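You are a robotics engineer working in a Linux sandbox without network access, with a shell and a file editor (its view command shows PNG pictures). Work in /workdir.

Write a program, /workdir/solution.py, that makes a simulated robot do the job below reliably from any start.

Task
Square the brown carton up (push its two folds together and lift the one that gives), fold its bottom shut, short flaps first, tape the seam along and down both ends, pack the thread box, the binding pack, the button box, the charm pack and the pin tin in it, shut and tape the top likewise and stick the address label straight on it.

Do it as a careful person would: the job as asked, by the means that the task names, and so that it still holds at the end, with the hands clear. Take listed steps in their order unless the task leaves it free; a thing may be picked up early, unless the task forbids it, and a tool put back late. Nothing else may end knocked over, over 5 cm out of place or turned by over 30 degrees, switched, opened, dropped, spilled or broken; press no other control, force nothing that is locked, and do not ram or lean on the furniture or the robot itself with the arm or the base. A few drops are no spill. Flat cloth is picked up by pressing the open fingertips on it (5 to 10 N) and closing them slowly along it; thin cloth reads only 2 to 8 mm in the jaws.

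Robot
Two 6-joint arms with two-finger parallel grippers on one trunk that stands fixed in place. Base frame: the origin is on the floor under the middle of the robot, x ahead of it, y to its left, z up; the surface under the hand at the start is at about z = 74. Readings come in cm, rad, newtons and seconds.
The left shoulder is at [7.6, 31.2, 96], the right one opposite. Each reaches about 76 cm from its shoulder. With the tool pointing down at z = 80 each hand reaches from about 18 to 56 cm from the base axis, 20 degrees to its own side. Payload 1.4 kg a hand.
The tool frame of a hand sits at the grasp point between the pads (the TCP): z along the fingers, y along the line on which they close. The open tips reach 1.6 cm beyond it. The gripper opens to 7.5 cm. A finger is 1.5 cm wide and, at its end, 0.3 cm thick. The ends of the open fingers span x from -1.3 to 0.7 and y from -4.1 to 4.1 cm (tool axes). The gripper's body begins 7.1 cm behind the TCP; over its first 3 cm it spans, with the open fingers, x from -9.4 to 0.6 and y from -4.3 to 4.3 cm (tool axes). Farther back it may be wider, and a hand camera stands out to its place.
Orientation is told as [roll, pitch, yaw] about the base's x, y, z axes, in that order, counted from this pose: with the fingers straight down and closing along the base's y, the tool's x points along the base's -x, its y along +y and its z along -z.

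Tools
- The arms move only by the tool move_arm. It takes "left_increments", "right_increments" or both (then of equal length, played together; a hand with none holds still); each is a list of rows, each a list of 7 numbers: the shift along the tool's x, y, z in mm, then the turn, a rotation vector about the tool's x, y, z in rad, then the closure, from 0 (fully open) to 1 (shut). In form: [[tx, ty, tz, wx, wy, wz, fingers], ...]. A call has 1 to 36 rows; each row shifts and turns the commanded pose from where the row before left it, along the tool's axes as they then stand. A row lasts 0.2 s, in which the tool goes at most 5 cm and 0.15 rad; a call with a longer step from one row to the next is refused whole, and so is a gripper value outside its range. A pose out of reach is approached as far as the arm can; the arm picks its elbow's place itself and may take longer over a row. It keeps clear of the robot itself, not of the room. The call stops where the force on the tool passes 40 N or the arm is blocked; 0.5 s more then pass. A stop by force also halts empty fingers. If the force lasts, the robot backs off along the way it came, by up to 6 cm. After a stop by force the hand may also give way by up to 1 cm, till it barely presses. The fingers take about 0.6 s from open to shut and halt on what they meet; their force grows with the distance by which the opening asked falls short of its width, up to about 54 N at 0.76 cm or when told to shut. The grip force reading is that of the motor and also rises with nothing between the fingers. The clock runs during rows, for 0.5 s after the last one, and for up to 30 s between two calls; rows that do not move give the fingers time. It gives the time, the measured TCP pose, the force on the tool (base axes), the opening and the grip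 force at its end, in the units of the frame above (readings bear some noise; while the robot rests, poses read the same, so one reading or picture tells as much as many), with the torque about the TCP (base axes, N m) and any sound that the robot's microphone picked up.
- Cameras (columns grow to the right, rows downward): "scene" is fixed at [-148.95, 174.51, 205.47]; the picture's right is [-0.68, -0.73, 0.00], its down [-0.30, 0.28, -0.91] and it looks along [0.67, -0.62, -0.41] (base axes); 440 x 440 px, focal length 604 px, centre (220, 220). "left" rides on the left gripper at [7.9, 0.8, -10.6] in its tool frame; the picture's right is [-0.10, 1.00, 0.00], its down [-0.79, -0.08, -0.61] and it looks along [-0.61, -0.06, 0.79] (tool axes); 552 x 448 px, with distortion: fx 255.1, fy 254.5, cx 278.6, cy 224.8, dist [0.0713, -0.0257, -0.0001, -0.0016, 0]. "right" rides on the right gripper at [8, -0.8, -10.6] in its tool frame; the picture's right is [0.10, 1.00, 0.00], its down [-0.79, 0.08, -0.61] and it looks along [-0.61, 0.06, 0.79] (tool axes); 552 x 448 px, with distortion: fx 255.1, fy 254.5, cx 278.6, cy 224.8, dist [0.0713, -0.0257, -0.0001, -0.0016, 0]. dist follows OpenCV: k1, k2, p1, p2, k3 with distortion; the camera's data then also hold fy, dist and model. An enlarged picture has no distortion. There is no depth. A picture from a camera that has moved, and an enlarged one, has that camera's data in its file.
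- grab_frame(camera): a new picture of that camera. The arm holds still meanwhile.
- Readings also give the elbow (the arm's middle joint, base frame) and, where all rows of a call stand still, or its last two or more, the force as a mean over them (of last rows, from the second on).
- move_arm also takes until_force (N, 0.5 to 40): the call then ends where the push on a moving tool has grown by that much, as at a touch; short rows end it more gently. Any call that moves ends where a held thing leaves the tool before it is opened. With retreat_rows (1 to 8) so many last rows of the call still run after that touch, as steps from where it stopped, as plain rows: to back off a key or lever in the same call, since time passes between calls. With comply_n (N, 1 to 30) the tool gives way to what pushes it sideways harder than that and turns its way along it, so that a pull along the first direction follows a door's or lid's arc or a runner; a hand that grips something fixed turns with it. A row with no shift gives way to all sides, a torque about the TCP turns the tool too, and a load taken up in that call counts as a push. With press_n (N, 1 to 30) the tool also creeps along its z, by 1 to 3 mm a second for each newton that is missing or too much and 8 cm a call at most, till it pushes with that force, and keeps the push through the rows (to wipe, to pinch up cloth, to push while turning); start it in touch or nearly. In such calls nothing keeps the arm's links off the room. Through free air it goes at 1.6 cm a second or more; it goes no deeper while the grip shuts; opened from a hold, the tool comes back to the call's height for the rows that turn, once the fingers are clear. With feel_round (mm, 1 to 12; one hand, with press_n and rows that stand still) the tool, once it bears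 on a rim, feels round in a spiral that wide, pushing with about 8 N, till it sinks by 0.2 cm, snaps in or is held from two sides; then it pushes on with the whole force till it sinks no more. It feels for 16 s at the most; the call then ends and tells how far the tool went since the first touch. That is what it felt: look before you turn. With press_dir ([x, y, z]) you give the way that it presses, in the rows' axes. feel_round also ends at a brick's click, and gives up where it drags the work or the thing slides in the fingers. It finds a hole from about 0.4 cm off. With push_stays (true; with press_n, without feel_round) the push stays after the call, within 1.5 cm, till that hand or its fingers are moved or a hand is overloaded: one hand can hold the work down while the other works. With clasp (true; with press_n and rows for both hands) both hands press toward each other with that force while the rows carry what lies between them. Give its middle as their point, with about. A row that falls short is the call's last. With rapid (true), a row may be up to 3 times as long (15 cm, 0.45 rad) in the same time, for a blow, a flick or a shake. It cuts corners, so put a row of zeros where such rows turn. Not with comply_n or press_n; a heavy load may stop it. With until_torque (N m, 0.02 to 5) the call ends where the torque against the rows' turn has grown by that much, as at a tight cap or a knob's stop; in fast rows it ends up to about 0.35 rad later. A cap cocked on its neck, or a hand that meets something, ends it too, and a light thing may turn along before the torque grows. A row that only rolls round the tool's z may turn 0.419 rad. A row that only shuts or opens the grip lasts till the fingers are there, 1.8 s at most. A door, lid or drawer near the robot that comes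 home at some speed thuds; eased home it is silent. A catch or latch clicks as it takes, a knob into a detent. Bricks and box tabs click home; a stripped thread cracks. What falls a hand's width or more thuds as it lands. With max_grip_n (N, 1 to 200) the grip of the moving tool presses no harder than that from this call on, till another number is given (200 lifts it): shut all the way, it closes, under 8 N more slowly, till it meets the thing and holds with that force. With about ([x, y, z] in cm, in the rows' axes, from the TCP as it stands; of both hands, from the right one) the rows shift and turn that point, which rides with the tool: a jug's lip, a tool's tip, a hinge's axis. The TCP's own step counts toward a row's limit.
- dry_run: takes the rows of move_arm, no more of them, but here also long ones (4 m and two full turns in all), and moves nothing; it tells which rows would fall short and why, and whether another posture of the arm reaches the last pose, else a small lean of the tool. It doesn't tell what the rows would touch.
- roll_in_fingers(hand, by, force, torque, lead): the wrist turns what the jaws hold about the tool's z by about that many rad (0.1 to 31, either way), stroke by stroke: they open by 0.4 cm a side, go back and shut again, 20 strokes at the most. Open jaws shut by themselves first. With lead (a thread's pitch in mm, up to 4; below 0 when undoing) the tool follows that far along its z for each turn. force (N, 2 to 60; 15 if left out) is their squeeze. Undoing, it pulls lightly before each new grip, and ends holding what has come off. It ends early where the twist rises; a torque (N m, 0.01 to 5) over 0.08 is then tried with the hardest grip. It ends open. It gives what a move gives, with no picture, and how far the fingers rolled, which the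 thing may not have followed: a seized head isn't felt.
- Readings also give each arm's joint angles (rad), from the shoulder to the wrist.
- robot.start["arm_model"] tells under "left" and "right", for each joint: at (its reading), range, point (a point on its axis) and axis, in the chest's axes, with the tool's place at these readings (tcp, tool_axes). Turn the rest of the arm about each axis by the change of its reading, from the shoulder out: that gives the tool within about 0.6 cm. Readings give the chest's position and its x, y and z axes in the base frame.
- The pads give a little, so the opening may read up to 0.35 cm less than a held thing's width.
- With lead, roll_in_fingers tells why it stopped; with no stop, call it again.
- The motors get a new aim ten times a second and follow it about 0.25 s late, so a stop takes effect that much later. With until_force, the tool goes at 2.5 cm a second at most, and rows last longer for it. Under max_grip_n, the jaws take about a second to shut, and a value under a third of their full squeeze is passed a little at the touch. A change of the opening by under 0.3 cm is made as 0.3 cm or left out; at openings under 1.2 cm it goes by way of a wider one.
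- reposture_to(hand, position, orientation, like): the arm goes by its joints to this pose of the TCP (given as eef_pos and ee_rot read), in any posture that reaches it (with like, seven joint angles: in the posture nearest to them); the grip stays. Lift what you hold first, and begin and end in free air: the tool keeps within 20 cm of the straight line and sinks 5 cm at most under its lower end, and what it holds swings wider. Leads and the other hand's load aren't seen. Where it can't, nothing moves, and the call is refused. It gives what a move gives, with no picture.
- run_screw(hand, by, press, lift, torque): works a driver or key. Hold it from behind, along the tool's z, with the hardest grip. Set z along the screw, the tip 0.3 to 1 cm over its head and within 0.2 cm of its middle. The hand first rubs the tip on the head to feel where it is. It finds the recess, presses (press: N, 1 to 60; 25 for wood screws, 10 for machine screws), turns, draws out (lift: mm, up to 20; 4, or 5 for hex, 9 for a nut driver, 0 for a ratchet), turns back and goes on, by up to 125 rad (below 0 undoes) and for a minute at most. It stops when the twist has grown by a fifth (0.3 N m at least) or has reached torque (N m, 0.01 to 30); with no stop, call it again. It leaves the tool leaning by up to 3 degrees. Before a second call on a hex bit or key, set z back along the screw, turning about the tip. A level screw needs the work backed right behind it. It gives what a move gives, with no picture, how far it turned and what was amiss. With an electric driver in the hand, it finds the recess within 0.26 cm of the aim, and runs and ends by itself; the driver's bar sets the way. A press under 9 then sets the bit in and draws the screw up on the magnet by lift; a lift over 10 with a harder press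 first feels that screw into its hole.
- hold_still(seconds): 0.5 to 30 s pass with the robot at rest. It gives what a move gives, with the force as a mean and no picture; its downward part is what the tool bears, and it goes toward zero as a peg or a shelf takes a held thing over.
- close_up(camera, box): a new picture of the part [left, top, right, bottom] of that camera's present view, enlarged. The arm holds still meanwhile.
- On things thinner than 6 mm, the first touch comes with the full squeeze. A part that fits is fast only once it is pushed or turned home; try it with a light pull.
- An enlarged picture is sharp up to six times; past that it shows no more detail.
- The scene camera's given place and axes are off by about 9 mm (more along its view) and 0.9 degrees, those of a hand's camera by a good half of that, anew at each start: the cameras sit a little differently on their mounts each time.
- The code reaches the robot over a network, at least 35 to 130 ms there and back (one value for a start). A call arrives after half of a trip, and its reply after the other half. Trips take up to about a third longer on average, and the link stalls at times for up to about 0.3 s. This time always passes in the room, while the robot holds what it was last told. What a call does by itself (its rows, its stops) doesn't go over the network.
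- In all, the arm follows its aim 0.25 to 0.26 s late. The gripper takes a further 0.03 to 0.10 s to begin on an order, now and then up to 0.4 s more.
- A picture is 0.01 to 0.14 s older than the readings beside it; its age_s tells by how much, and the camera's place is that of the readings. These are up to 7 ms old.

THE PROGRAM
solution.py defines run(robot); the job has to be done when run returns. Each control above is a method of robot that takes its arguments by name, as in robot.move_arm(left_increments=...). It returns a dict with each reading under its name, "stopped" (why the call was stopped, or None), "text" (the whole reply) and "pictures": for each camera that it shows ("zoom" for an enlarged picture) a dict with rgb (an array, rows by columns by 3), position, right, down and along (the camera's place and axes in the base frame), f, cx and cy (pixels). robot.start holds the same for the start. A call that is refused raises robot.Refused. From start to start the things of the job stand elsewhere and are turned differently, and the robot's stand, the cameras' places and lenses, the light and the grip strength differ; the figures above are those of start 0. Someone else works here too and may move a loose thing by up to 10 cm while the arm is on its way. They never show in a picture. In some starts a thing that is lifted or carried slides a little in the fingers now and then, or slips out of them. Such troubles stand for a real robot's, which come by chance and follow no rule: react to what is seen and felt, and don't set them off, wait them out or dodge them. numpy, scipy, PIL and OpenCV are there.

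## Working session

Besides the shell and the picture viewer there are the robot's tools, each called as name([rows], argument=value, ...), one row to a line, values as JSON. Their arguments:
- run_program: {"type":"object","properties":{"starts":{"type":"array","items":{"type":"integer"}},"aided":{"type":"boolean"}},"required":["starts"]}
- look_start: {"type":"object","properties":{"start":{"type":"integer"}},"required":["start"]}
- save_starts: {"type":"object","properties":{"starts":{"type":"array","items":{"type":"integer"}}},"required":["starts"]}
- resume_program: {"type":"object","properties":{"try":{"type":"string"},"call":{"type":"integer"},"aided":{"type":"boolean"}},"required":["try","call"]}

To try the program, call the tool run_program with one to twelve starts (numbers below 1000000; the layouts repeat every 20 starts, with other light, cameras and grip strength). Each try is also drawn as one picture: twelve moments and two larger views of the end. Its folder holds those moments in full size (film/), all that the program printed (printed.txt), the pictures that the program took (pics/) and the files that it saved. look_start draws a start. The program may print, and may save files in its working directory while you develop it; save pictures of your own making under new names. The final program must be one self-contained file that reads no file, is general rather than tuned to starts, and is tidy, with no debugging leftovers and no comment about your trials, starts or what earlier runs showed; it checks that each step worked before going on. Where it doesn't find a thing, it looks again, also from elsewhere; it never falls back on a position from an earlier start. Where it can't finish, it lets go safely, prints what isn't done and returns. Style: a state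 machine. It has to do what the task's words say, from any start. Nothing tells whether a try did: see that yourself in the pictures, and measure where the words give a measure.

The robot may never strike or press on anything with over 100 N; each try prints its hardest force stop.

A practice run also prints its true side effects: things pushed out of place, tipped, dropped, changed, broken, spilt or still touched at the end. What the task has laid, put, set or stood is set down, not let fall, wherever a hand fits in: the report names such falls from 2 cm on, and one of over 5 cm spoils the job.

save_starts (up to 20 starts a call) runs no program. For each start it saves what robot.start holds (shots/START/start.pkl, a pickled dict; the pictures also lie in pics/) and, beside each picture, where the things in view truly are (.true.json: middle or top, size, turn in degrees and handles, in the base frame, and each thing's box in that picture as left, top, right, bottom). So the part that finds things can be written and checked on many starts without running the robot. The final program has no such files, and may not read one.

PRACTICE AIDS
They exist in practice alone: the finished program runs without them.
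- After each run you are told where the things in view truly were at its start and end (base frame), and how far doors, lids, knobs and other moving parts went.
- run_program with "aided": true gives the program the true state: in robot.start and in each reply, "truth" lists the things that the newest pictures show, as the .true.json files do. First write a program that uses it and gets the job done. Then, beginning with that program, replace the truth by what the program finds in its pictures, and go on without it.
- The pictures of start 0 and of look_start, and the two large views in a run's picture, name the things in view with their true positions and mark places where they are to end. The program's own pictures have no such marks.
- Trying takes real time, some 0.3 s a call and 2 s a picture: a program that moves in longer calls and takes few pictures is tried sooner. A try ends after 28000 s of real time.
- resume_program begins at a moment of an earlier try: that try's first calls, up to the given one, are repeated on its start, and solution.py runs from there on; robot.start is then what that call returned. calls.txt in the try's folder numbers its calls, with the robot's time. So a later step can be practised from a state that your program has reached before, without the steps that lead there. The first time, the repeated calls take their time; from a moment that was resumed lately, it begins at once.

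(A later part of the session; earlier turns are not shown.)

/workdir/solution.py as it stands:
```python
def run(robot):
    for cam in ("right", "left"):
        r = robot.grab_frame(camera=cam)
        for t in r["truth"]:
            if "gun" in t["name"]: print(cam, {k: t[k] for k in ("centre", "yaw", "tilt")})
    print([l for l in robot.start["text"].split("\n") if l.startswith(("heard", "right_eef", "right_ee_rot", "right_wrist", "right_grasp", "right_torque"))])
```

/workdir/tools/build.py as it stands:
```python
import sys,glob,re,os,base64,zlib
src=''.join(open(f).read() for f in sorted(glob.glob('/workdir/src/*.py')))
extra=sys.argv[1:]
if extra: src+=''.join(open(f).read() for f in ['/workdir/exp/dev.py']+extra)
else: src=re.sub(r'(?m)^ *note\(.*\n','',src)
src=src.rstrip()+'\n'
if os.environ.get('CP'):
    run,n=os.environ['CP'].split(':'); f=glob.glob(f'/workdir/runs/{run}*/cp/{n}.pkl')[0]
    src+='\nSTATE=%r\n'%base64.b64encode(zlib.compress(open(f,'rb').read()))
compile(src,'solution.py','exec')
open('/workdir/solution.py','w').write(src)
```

```bash
cd /workdir && wc -l src/*.py && cat tools/b.sh && cat tools/dry.py
```

```text
   113 src/10_base.py
   162 src/20_arm.py
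    68 src/25_space.py
   291 src/30_view.py
   230 src/40_rig.py
    55 src/50_carton.py
   237 src/55_sight.py
   278 src/60_fold.py
   196 src/62_gun.py
   100 src/64_pack.py
    70 src/66_label.py
   259 src/90_job.py
  2059 total
#!/bin/bash
cd /workdir && python3 tools/build.py "$@" && python3 tools/dry.py > /tmp/dry.txt 2>&1; grep WARN /tmp/dry.txt | cut -c1-200 | tail -${N:-12}; grep -v WARN /tmp/dry.txt | grep -vE '^ +[~^]+$' | grep -E -A1 'in run|^Trouble|Error|dry ok' | cut -c1-220 | tail -5
"""kinematics-only run of solution.py"""
import glob,json,pickle,sys,os,numpy as np
os.makedirs('/tmp/dry',exist_ok=True); os.chdir('/tmp/dry')
if os.path.exists('log.txt'): os.remove('log.txt')
G={'DRY':True}; exec(compile(open('/workdir/solution.py').read(),'solution.py','exec'),G); G['DRY']=True
from scipy.spatial.transform import Rotation
class Fake:
    class Refused(Exception): pass
    def __init__(s):
        n=os.environ.get('S','16'); s.start=pickle.load(open(f'/workdir/shots/{n}/start.pkl','rb')); s.start['truth']=[t for k in('13',n) for f in glob.glob(f'/workdir/shots/{k}/pics/*.true.json') for t in json.load(open(f))['things']]; s.arms={n:G['Arm'](n,s.start) for n in('left','right')}
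        s.cmd={n:a.read for n,a in s.arms.items()}; s.op={n:7.5 for n in s.arms}; s.t=0; s.worst={}
    def reply(s):
        r={'text':'','stopped':None,'time_s':round(s.t,1),'pictures':{}}
        for n,a in s.arms.items():
            q,m=a.solve(a.seat@s.cmd[n]); r[n+'_joint angles']=np.insert(q,2,0); r[n+'_eef_pos']=s.cmd[n][:3,3]
            r[n+'_ee_rot']=Rotation.from_matrix(s.cmd[n][:3,:3]@G['DOWN']).as_euler('xyz'); r[n+'_opening']=s.op[n]; r[n+'_wrist_force']=[0,0,0]; r[n+'_grasp_force']=0; r[n+'_torque']=[0,0,0]
        return r
    def move_arm(s,**k):
        for n in s.arms:
            for row in k.get(n+'_increments',[]):
                s.cmd[n]=s.cmd[n]@G['pose'](np.array(row[:3])/10,G['turn'](row[3:6])); s.op[n]=7.5*(1-row[6])
        s.t+=0.5+0.2*max(len(k.get(n+'_increments',[])) for n in s.arms); return s.reply()
    def reposture_to(s,**k): return s.reply()
    def hold_still(s,seconds): s.t+=seconds; return s.reply()
rows0=G['Rig'].rows; SEEN={}
def rows(self,arm,ways,counts):
    r=rows0(self,arm,ways,counts); SEEN[arm.name]=r[1]; return r
G['Rig'].rows=rows; move0=G['Rig'].move
def move(self,paths,*a,**k):
    SEEN.clear(); before={x.name:(None,x.goal,None,x.closure) for x in self.arms}; r=move0(self,paths,*a,**k); n=max(len(v) for v in SEEN.values()); w={}
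    room={**{k:v for k,v in self.things.items() if k!='carton' and sys._getframe(1).f_code.co_name!='grip' and k.split()[-1] not in sys._getframe(1).f_code.co_name and 'good' not in sys._getframe(1).f_code.co_name},'plate':G['FURNITURE'][1:3],'board':G['FURNITURE'][3:]}
    for i in range(n):
        S={}
        for x in self.arms:
            st=SEEN[x.name][i] if x.name in SEEN else before[x.name]; E=x.eased(st[1],x.point); S[x.name]=G['body'](x,E,7.5*(1-st[3])); m=(6-np.degrees(G['gap'](E,st[1])[1]))/10
            if x.name in SEEN:
                w[x.name+' eased6']=min(w.get(x.name+' eased6',9),m*10)
                if S[x.name] is not None:
                    for key,b in room.items(): w[x.name+' '+key]=min(w.get(x.name+' '+key,9),G['distance_to_blocks'](S[x.name],b))
                    if 'carton' in self.things and sys._getframe(1).f_code.co_name=='travel':
                        T=S[x.name]; T=T[np.linalg.norm(T[:,:3]-st[1][:3,3],axis=1)>5.5]; w[x.name+' carton']=min(w.get(x.name+' carton',9),G['distance_to_blocks'](T,self.things['carton'])+.4)
        if all(v is not None for v in S.values()): w['arms']=min(w.get('arms',9),G['distance_between'](S['left'],S['right'])-.5)
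    for i in range(n):
        C=[G['body'](x,x.seat@(SEEN[x.name][i][0] if x.name in SEEN else x.command),7.5*(1-x.closure)) for x in self.arms]
        if all(c is not None for c in C):
            n0=len(self.right.cargo); R=np.delete(C[1],np.s_[len(C[1])-17-n0:len(C[1])-17],0)
            w['links-4']=min(w.get('links-4',9),G['distance_between'](C[0][-13:],R)-4,G['distance_between'](C[0],R[-13:])-4)
    if sys._getframe(1).f_code.co_name!='travel':
        for k,v in w.items():
            if v<G.setdefault('WORST',{}).get(k,(9,))[0]: G['WORST'][k]=(round(float(v),1),next(f.function for f in __import__('inspect').stack()[1:] if f.function not in('insist','grip','roll','lift_off')))
    bad={k:round(float(v),1) for k,v in w.items() if v<0.6}
    if bad:
        import traceback; print('WARN',[(f.name,f.lineno) for f in traceback.extract_stack()[:-1] if f.filename=='solution.py'][-2:],bad)
    return r
G['Rig'].move=move
now0=G['Arm'].now; G['Arm'].now=lambda a: a.goal if hasattr(a,'goal') else now0(a)
G['Calibration'].settle=lambda s,v:True
grip0=G['Rig'].grip
def grip(self,o,**k):
    r=grip0(self,o,**k); import inspect; fr=inspect.stack()[1]
    if fr.function=='take_gun': self.right.opening=2.2
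    if fr.function=='take_good': self.left.opening=fr.frame.f_locals['good'].size[1]
    return r
G['Rig'].grip=grip
f=Fake()
if 'true_carton' in G: G['DEV']['place']=G['true_carton']({t['name']:t for fn in glob.glob('/workdir/shots/%s/pics/*.true.json'%os.environ.get('S','16')) for t in json.load(open(fn))['things']},G['Carton'](G['FLAT_PLACE'],True,88))[0].place
G['run'](f); print('dry ok, t=%.0f'%f.t)
```

```bash
cd /workdir && cat src/62_gun.py src/90_job.py
```

```text
# ---------------------------------------------------------------- the tape gun

# Its frame lies in its middle, with x toward the roller and z up while it lies on its side.
ROLLER, ROLLER_RADIUS = np.array([14.15, -5.05, 0.0]), 1.2
BLADE = np.array([13.0, -2.6, 0.0])
GUN_LEVEL = TABLE + 2.9
GUN_WEIGHT, GUN_BALANCE = 4.3, np.array([2.5, 0.5, 0.0])
HANDLE_WIDTH = 2.2
FOREHAND = pose((-5.6, -1.75, -0.2), hand_axes(0, 25, 0))     # the grip that reaches it where it is kept
BACKHAND = pose((-5.0, -1.75, -0.7), hand_axes(180, -6, 0))   # the grip that can tape
GUN_PARK = flat_pose(38, -55, GUN_LEVEL, 40)                  # where both grips reach it
GUN_SPHERES = np.vstack(
    [beads((-14.3, -1.75, z), (-3, -1.75, z), 1.2, 6) for z in (-0.7, 0.7)]
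    + [[(3.6 + 4.4 * np.cos(a), 0.9 + 4.4 * np.sin(a), z, 1.0) for a in np.arange(0, 6.28, 0.63)] for z in (-1.9, 1.9)]
    + [beads((-4, -2.7, -2.6), (11, -4.6, -2.6), 0.3, 6), beads(ROLLER - 1.7 * Z, ROLLER + 1.7 * Z, ROLLER_RADIUS, 3)])
GUN = Thing("tape gun", {"red": 1.0, "tape": 1.0}, [block(np.eye(4), (12.8, 1.85, 3), (-8.8, -1.75, 0)),
                                                   block(np.eye(4), (10.6, 10.6, 4.7), (3.6, 0.95, 0.2), 24)], GUN_LEVEL, 1)


def gun_blocks(frame):
    return [block(frame, (13, HANDLE_WIDTH, 3.8), (-8.9, -1.75, 0)), block(frame, (10.7, 10.7, 5.8), (3.6, 0.9, 0)),
            block(frame, (7, 5, 5.8), (12, -3.8, 0))]


def gun_over(carton, along, height, tilt):
    """The gun's pose with its roller in the plane of the seam and its handle raised by tilt degrees."""
    axes = about(Y, -tilt) @ np.array([-X, Z, Y]).T
    return carton @ tool_at((along, 0, height), axes, ROLLER)


def hold_gun(hand, grip):
    hand.hold(GUN.name, carried(inverse(grip), GUN_SPHERES), (GUN_WEIGHT, apply(inverse(grip), GUN_BALANCE)), grip)


def gun_room(rig, frame, grip):
    """How much room the hand has to take the gun at a place or to lay it there; below 0 it cannot."""
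    tools = [frame @ grip @ pose((0, 0, -back)) for back in (0, 6)] + [shifted(frame @ grip, 5 * Z)]
    return min(min(10 * rig.right.solve(tool)[1] - 0.3, rig.clearance(rig.right, tool, 4.5, (GUN.name,), True) + 0.5)
               for tool in tools)


def grip_gun(rig, frame, grip):
    hand, tool = rig.right, frame @ grip
    rig.go({hand: Way(tool @ pose((0, 0, -6)), 4.5)})
    rig.move({hand: tool}, speed=8)
    rig.grip({hand: 0}, max_grip_n=200)
    note("gun", hand.opening)
    if abs(hand.opening - HANDLE_WIDTH) > 0.5:
        raise Trouble("the hand missed the gun's handle")
    del rig.things[GUN.name]
    hold_gun(hand, grip)


def lay_gun(rig, frame):
    hand, tool = rig.right, frame @ rig.right.grip
    rig.go({hand: shifted(tool, 4 * Z)}, speed=18)
    rig.move({hand: shifted(tool, 0.1 * Z)}, speed=4)
    hand.hold(None)
    rig.move({hand: tool})
    rig.grip({hand: 4.5})
    rig.things[GUN.name] = gun_blocks(frame)
    rig.move({hand: tool @ pose((0, 0, -6))})


class Taping:
    """One strip of tape: up the far wall, along the seam, and down the near wall.

    It begins while the gripped gun still lies on the table.
    """

    END, TOP = LENGTH / 2 + ROLLER_RADIUS, LID + ROLLER_RADIUS   # the roller's middle on a wall and on the flaps
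    LEG = 5.5

    def __init__(self, rig, carton):
        self.rig, self.hand, self.frame = rig, rig.right, carton.frame
        self.extra = np.zeros(3)       # push that makes up for the drag, in the carton's axes
        self.rise = 0.0                # by how much the roller lies higher than the arm's readings tell
        self.at = None                 # the roller's last step: along the seam, height and tilt
        self.whole = True              # no break has been heard
        self.gripped = self.seen = self.sight_gun(np.zeros(5))

    @staticmethod
    def slid(values):
        """The gun's change of pose if it shifts and turns between the pads."""
        return tool_at(BACKHAND[:3, 3] + values[:3], about(Y, values[3]) @ about(Z, values[4]), BACKHAND[:3, 3])

    def sight_gun(self, guess):
        view = self.rig.look(self.hand)
        frame = view.hand() @ inverse(BACKHAND)
        return Sight([view], GUN.colours).fit(lambda values: GUN.blocks(frame @ self.slid(values)), guess,
                                              (0.6, 0.1, 0.25, 8, 1.5), (0.5, 0.35, 0.25, 0.15, 0.1, 0.07, 0.05), True)

    def gun_has_slid(self):
        """Looks how the gun sits in the fingers, and allows for a change from now on."""
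        self.seen = self.sight_gun(self.seen)
        grip = inverse(self.slid((self.seen - self.gripped) * (1, 0, 1, 1, 0))) @ BACKHAND
        change = np.linalg.norm(apply(inverse(grip), ROLLER) - apply(inverse(self.hand.grip), ROLLER))
        note("   slid", self.seen - self.gripped, change)
        if change > 0.6:
            hold_gun(self.hand, grip)
        return change > 0.6

    def way(self, along, height, tilt, push=(0, 0, 0)):
        return Way(gun_over(self.frame, along, height - self.rise, tilt) @ self.hand.grip, None,
                   self.frame[:3, :3] @ push, apply(inverse(self.hand.grip), ROLLER))

    def roll(self, steps, normal=(0, 0, 0), force=0.0):
        """Leads the roller through steps while it presses along a normal, and never back; returns the sounds."""
        hand, axes, normal, sounds = self.hand, self.frame[:3, :3], np.asarray(normal, float), set()
        for step in steps:
            ahead = unit((step[0] - self.at[0], 0, step[1] - self.at[1]))
            if self.gun_has_slid():
                sounds |= heard(self.rig.move({hand: self.way(*step, -normal)}, speed=4, spin=20))
            for _ in range(3):
                sounds |= heard(self.rig.move({hand: self.way(*step, normal * force + self.extra)}, speed=4, spin=20))
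                miss = hand.miss() @ axes
                miss -= normal * (normal @ miss)
                behind = miss @ ahead
                self.extra = self.extra + 0.7 * hand.effort(axes @ (miss - 0.5 * ahead * min(behind, 0))) @ axes
                self.extra /= max(1, np.linalg.norm(self.extra) / 6)
                note("roll", step, apply(inverse(self.frame) @ hand.now(), hand.point), self.extra, hand.opening, np.degrees(np.arcsin(-(hand.now() @ inverse(hand.grip))[2, ::2])), *sounds)
                if np.linalg.norm(miss) > 3:
                    raise Trouble("the roller has left its way")
                if behind < 0.5:
                    break
            self.at = step
        return sounds

    def lay(self, steps, normal, force):
        """Rolls where tape has to be heard paying out, and not breaking."""
        sounds = self.roll(steps, normal, force)
        self.whole &= "rip" in sounds and "snap" not in sounds

    def shut_flaps(self):
        """The left hand's open fingers press both long flaps down."""
        hand, axes = self.rig.left, lean_axes(self.frame, 30, 0, 180)
        self.rig.go({hand: touch(self.frame, (6, 0, LID + 8), axes, opening=JAW)})
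        steps = ((4, 0, JAW), (3, 8, 7), (1.5, 14, 6), (0.3, 20, 5))
        self.rig.move({hand: [touch(self.frame, (6, 0, LID + rise), axes, -force * Z, opening)
                              for rise, force, opening in steps]}, speed=4, rest=1)
        note("shut", hand.miss())
        if hand.miss()[2] < -0.8:
            raise Trouble("the long flaps do not go down")

    def steady(self, point, lean):
        """One fingertip holds the carton; more force than this would drive it into the card."""
        hand, axes = self.rig.left, lean_axes(self.frame, *lean)
        lift_off(self.rig, [hand], self.frame[:3, :3] @ (1.5, -2, 3))
        self.rig.go({hand: touch(self.frame, (*point, LID + 3), axes, opening=0)})
        self.rig.move({hand: [touch(self.frame, (*point, LID + 0.4), axes, -force * Z) for force in (0, 13)]}, speed=4)

    def far_half(self):
        hand, end, top = self.hand, self.END, self.TOP
        start = (-end, LID - self.LEG, 96)
        self.rig.go({hand: self.way(-end - 2.5, *start[1:])}, speed=15)
        if self.gun_has_slid():
            self.rig.move({hand: self.way(-end - 2.5, *start[1:])}, speed=4)
        self.rig.move({hand: [self.way(*start), self.way(*start, 7 * X + 0.7 * Z)]}, speed=3, rest=3)
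        self.at, self.extra = start, 1.5 * Z
        self.roll([(-end, LID - 4, 96)], X, 7)
        self.lay([(-end, LID - depth, 96) for depth in (2.5, 1.2)], X, 7)
        self.roll([(-end, LID - 0.9, 96)], X, 1)
        self.extra /= 2
        self.roll([(-end, top, 95), (-9.8, top, 92)])
        self.extra[2] = 0
        self.lay([(-9, top, 90), (-7, top, 88), (-4.5, top, 84)], -Z, 11)

    def near_half(self):
        end, top = self.END, self.TOP
        self.steady((1.8, -6.3), (16, -47, 173))
        self.extra = 1.3 * X
        self.lay([(-1.5, top, 76), (1.5, top, 68), (4.5, top, 59), (7.5, top, 51), (10.3, top, 45)], -Z, 9)
        self.steady((-2.5, -2.2), (22, -46, 179))
        self.extra /= 2
        self.roll([(11, top, 45)], -Z, 1)
        self.rise = np.clip(self.hand.miss()[2] - CARD / 2, 0, 0.8)
        self.roll([(end + 0.6, top - 0.2, 43), (end + 0.7, LID - 0.6, 41), (end + 0.4, LID - 1.8, 40)])
        self.extra = -0.5 * Z
        self.roll([(end - 0.2, LID - 2.0, 40)], -X, 3)
        self.extra[2] -= 1
        self.lay([(end, LID - 3.6, 40)], -X, 6)
        self.roll([(end, LID - self.LEG, 40)], -X, 6)

    def cut(self):
        """Tips the gun till its blade bites, and backs off."""
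        hand = self.hand
        for tilt in range(47, 73, 5):
            reach = max(ROLLER_RADIUS, -apply(gun_over(np.eye(4), 0, 0, tilt), BLADE)[0])
            way = self.way(LENGTH / 2 + reach, LID - self.LEG, tilt, self.extra - 6 * X)
            if "snap" in heard(self.rig.move({hand: way}, speed=3, spin=15)):
                break
        note("cut", tilt)
        self.rig.move({hand: self.way(self.END + 4, LID - 5, 58)}, speed=3)
        lift_off(self.rig, [self.rig.left], (0, 2, 3))


# ---------------------------------------------------------------- the job

SURVEY = ((33, 28, 96, 0, 0, 0), (38, 16, 92, -45, 5, 10), (46, 22, 93, -70, 15, -10), (45, 36, 89, -10, 5, -20),
          (36, 42, 88, 50, 15, 10), (30, 32, 90, 60, 25, -20), (34, 46, 92, 10, 0, -10), (42, 48, 90, -20, 10, 0),
          (32, 20, 95, 10, 0, -10))  # of the left hand: place, lean
LOOKS = ((0, 0, 0 * X), (8, 30, 0 * X), (8, -30, -8 * X), (10, 0, 12 * Y), (10, 0, -12 * Y))  # farther, swung, shifted
PARTS = ("square the carton", "shut and tape its bottom", "pack it", "shut and tape its top", "stick the label on",
         "put the gun back")
SQUARING, BOTTOM, PACKING, TOP, LABELLING, TIDYING, FINISHED = range(7)


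class Job:
    """The state machine. Each state is a method that does one step and returns the next state."""

    def __init__(self, robot):
        self.rig = Rig(robot)
        self.part = SQUARING
        self.carton = self.gun_home = None
        self.places = {}               # the frame of each thing, as last seen
        self.goods = list(GOODS)       # those still to be packed
        self.surveyed = []
        self.visits = Counter()

    def run(self):
        state = self.survey
        while state is not None:
            key = self.part, len(self.goods), state.__name__
            self.visits[key] += 1
            note("STATE", *key, self.visits[key])
            if self.visits[key] > (30 if state == self.inspect else 4):
                return self.give_up()
            try:
                state = state()
            except Trouble as trouble:
                print("Trouble in %s: %s." % (state.__name__, trouble))
                state = self.recover if self.carton else self.survey

    def give_up(self):
        print("Not done:", "; ".join(PARTS[self.part:]))

    # ------------------------------------------------------------ looking

    def expect(self, carton):
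        self.carton = carton
        self.rig.things["carton"] = carton.blocks()

    def look_at(self, arm, point, distance, swing=0.0):
        """A picture from above a point."""
        offset = point - arm.base
        yaw = np.degrees(np.arctan2(offset[1], offset[0])) + swing
        for more, aside, pitch in product((0, 5, 10), (0, 25, -25), (5, 20, 35)):
            tool = tool_at(point, hand_axes(yaw + aside, pitch, 0), (1, 0, distance + more))
            if arm.solve(tool)[1] > 0.12 and self.rig.clearance(arm, tool, JAW) > 1.5:
                self.rig.go({arm: Way(tool, JAW)})
                break
        return self.rig.look(arm)

    def find(self, thing, views, centre=(0, 0), reach=np.inf):
        """Notes where a thing lies, if the views show it."""
        frame = thing.find(views, centre, reach, ground=BOARD_THICKNESS if thing in GOODS else 0.0)
        if frame is not None and thing in GOODS and hidden(frame[:3, 3], frame[None, :3, 3] - 9 * Z,
                                                           self.rig.things[BOARD.name]).sum() == 0:
            frame = thing.find(views, frame[:3, 3], 2)
        if frame is not None:
            self.put(thing, frame)
        return frame is not None

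    def put(self, thing, frame):
        if thing is LABEL and frame[0, 0] < 0:
            frame = frame @ pose(axes=about(Z, 180))
        self.places[thing.name] = frame
        self.rig.things[thing.name] = {GUN.name: gun_blocks, LABEL.name: feeder_blocks}.get(thing.name, thing.blocks)(frame)

    def seek(self, thing, arm, distance=15):
        """Looks for a thing where it was, then from higher up and from elsewhere; returns its frame."""
        point, views = self.places[thing.name][:3, 3], []
        for more, swing, shift in LOOKS:
            views.append(self.look_at(arm, point + shift, distance + more, swing))
            if self.find(thing, views[-1:], point, 14) or len(views) > 2 and self.find(thing, views):
                return self.places[thing.name]
        raise Trouble("the %s is nowhere to be seen" % thing.name)

    # ------------------------------------------------------------ states

    def survey(self):
        rig, views = self.rig, []
        shift = np.array([0, 0, 1.5]) * (self.visits[SQUARING, len(GOODS), "survey"] - 1)
        for x, y, z, yaw, pitch, roll in SURVEY:
            rig.move({arm: pose((x, y if arm.side > 0 else -8 - y, z) + shift, hand_axes(yaw * arm.side, pitch, roll * arm.side))
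                      for arm in rig.arms}, speed=22, spin=40)
            views += [rig.look(arm) for arm in rig.arms]
        self.surveyed += views
        settled = rig.calibration.settle(self.surveyed)
        for arm in rig.arms:
            arm.goal = arm.now()
        if not settled:
            raise Trouble("the mat's grid does not show clearly")
        carton, (_, share) = fit_carton(Sight(views, BROWN), Carton(FLAT_PLACE, True, FLAT_SHEAR), 14, 48)
        if share < 0.7 or not all(self.find(thing, views) for thing in (GUN, LABEL, BOARD)):
            raise Trouble("not all things show")
        if not all(self.find(good, views, self.places[BOARD.name][:3, 3], 19) or self.find(good, views) for good in GOODS):
            raise Trouble("not all goods show")
        self.expect(carton)
        self.gun_home = self.places[GUN.name]
        return self.park_gun

    def park_gun(self):
        grip_gun(self.rig, self.seek(GUN, self.rig.right), FOREHAND)
        self.rig.lift(self.rig.right)
        lay_gun(self.rig, GUN_PARK)
        self.put(GUN, GUN_PARK)
        return self.inspect

    def inspect(self):
        """Looks at the carton and picks the step that it needs next."""
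        rig, carton = self.rig, self.carton
        height = TABLE + (32 if carton.depth > 10 and not carton.lying else 27)
        rig.go({arm: Way(pose((33, carton.place[1] + 15.5 * arm.side, height), hand_axes(-52 * arm.side, 25, 0)), JAW)
                for arm in rig.arms})
        carton, (_, share) = fit_carton(Sight([rig.look(arm) for arm in rig.arms], BROWN), carton, 12, 32)
        if share < 0.6:
            raise Trouble("the carton does not look as it should")
        self.expect(carton)
        if carton.lying:
            if self.part == SQUARING and carton.shear > 60 and not carton.near(FLAT_PLACE, 1.5, 4):
                return self.align
            if carton.shear > 12 and self.part <= BOTTOM:
                return self.square
            self.part = max(self.part, BOTTOM)
            return self.stand
        if self.part == PACKING:
            if carton.depth > 10:
                return self.turn_over
            return self.pack if carton.near(PACKING_PLACE, 1.3, 5) else self.move_carton
        if self.part == LABELLING:
            return self.stick_label if carton.near(LABEL_PLACE, 2.5, 8) else self.align
        if self.part == TIDYING:
            return self.return_gun
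        if not carton.near(self.station(), *((1.1, 2.8) if max(carton.flaps[2:]) < 15 else (1.7, 3.8))):
            return self.move_carton
        if self.shorts_open():
            return self.fold_short
        return self.fold_long if min(carton.flaps[2:]) < 38 else self.tape

    def shorts_open(self):
        return min(self.carton.flaps[:2]) < 79 and max(self.carton.flaps[2:]) < 15

    def station(self):
        """Where the standing carton has to be for its next step."""
        if self.part == PACKING:
            return PACKING_PLACE
        return SHORTS_PLACE if self.part == BOTTOM and self.shorts_open() else TAPING_PLACE

    def recover(self):
        rig = self.rig
        for arm in rig.arms:
            if arm.holding and arm.opening < 1:
                self.places[arm.holding] = flat_pose(*arm.now()[:2, 3], TABLE + 2, 0)
                arm.hold(None)
            if not arm.holding:
                rig.back_off(arm)
        if any(arm.holding for arm in rig.arms):
            return self.give_up()
        return self.inspect

    def align(self):
        self.expect(drag(self.rig, self.carton, FLAT_PLACE if self.carton.lying else LABEL_PLACE))
        return self.inspect

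    def square(self):
        self.expect(square_up(self.rig, self.carton))
        return self.inspect

    def stand(self):
        self.expect(stand_up(self.rig, self.carton, self.station()))
        return self.inspect

    def move_carton(self):
        self.expect((shift if max(self.carton.flaps[2:]) < 15 else drag)(self.rig, self.carton, self.station()))
        return self.inspect

    def fold_short(self):
        self.expect(fold_short_flaps(self.rig, self.carton))
        return self.inspect

    def fold_long(self):
        for arm, flap in zip(self.rig.arms, (3, 2)):
            if self.carton.flaps[flap] < 38:
                self.expect(fold_long_flap(self.rig, self.carton, arm))
        return self.inspect

    def tape(self):
        rig = self.rig
        grip_gun(rig, self.seek(GUN, rig.right), BACKHAND)
        taping = Taping(rig, self.carton)
        rig.lift(rig.right)
        taping.shut_flaps()
        self.expect(self.carton.but(flaps=SHUT))
        taping.far_half()
        taping.near_half()
        taping.cut()
        rig.go({rig.left: rest_pose(rig.left)})
        note('whole', taping.whole)
        lay_gun(rig, GUN_PARK)
        self.put(GUN, GUN_PARK)
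        self.part += 1
        return self.inspect

    def turn_over(self):
        self.expect(lay_over(self.rig, self.carton))
        return self.inspect

    def pack(self):
        rig, hand = self.rig, self.rig.left
        good = self.goods[0]
        rig.go({rig.right: rest_pose(rig.right)})
        view = self.look_at(hand, np.mean([self.places[other.name][:3, 3] for other in self.goods], 0), 24)
        for other in self.goods:
            self.find(other, [view], self.places[other.name][:3, 3], 12)
        for _ in range(4):
            known = self.places[good.name]
            rig.go({hand: Way(shifted(best_grasp(rig, good, known), 7 * Z), JAW)})
            if not self.find(good, [rig.look(hand)], known[:3, 3], 12):
                self.seek(good, hand)
            elif gap(known, self.places[good.name])[0] < 1.0:
                break
        tool = best_grasp(rig, good, self.places[good.name])
        rig.go({hand: Way(shifted(tool, 5 * Z), JAW)})
        take_good(rig, good, tool)
        put_good(rig, good, self.carton)
        self.goods.remove(good)
        if self.goods:
            return self.pack
        self.part = TOP
        return self.inspect

    def stick_label(self):
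        rig = self.rig
        rig.go({rig.left: rest_pose(rig.left)})
        swing = take_label(rig, self.seek(LABEL, rig.right, 13))
        frame = self.carton.frame @ LABEL_ON_CARTON
        lay_label(rig, frame, swing)
        press_label(rig, frame)
        self.part = TIDYING
        return self.inspect

    def return_gun(self):
        grip_gun(self.rig, self.seek(GUN, self.rig.right), FOREHAND)
        self.rig.lift(self.rig.right)
        lay_gun(self.rig, self.gun_home)
        self.rig.go({arm: Way(rest_pose(arm), JAW) for arm in self.rig.arms})
        self.part = FINISHED
        return None


def run(robot):
    Job(robot).run()
```

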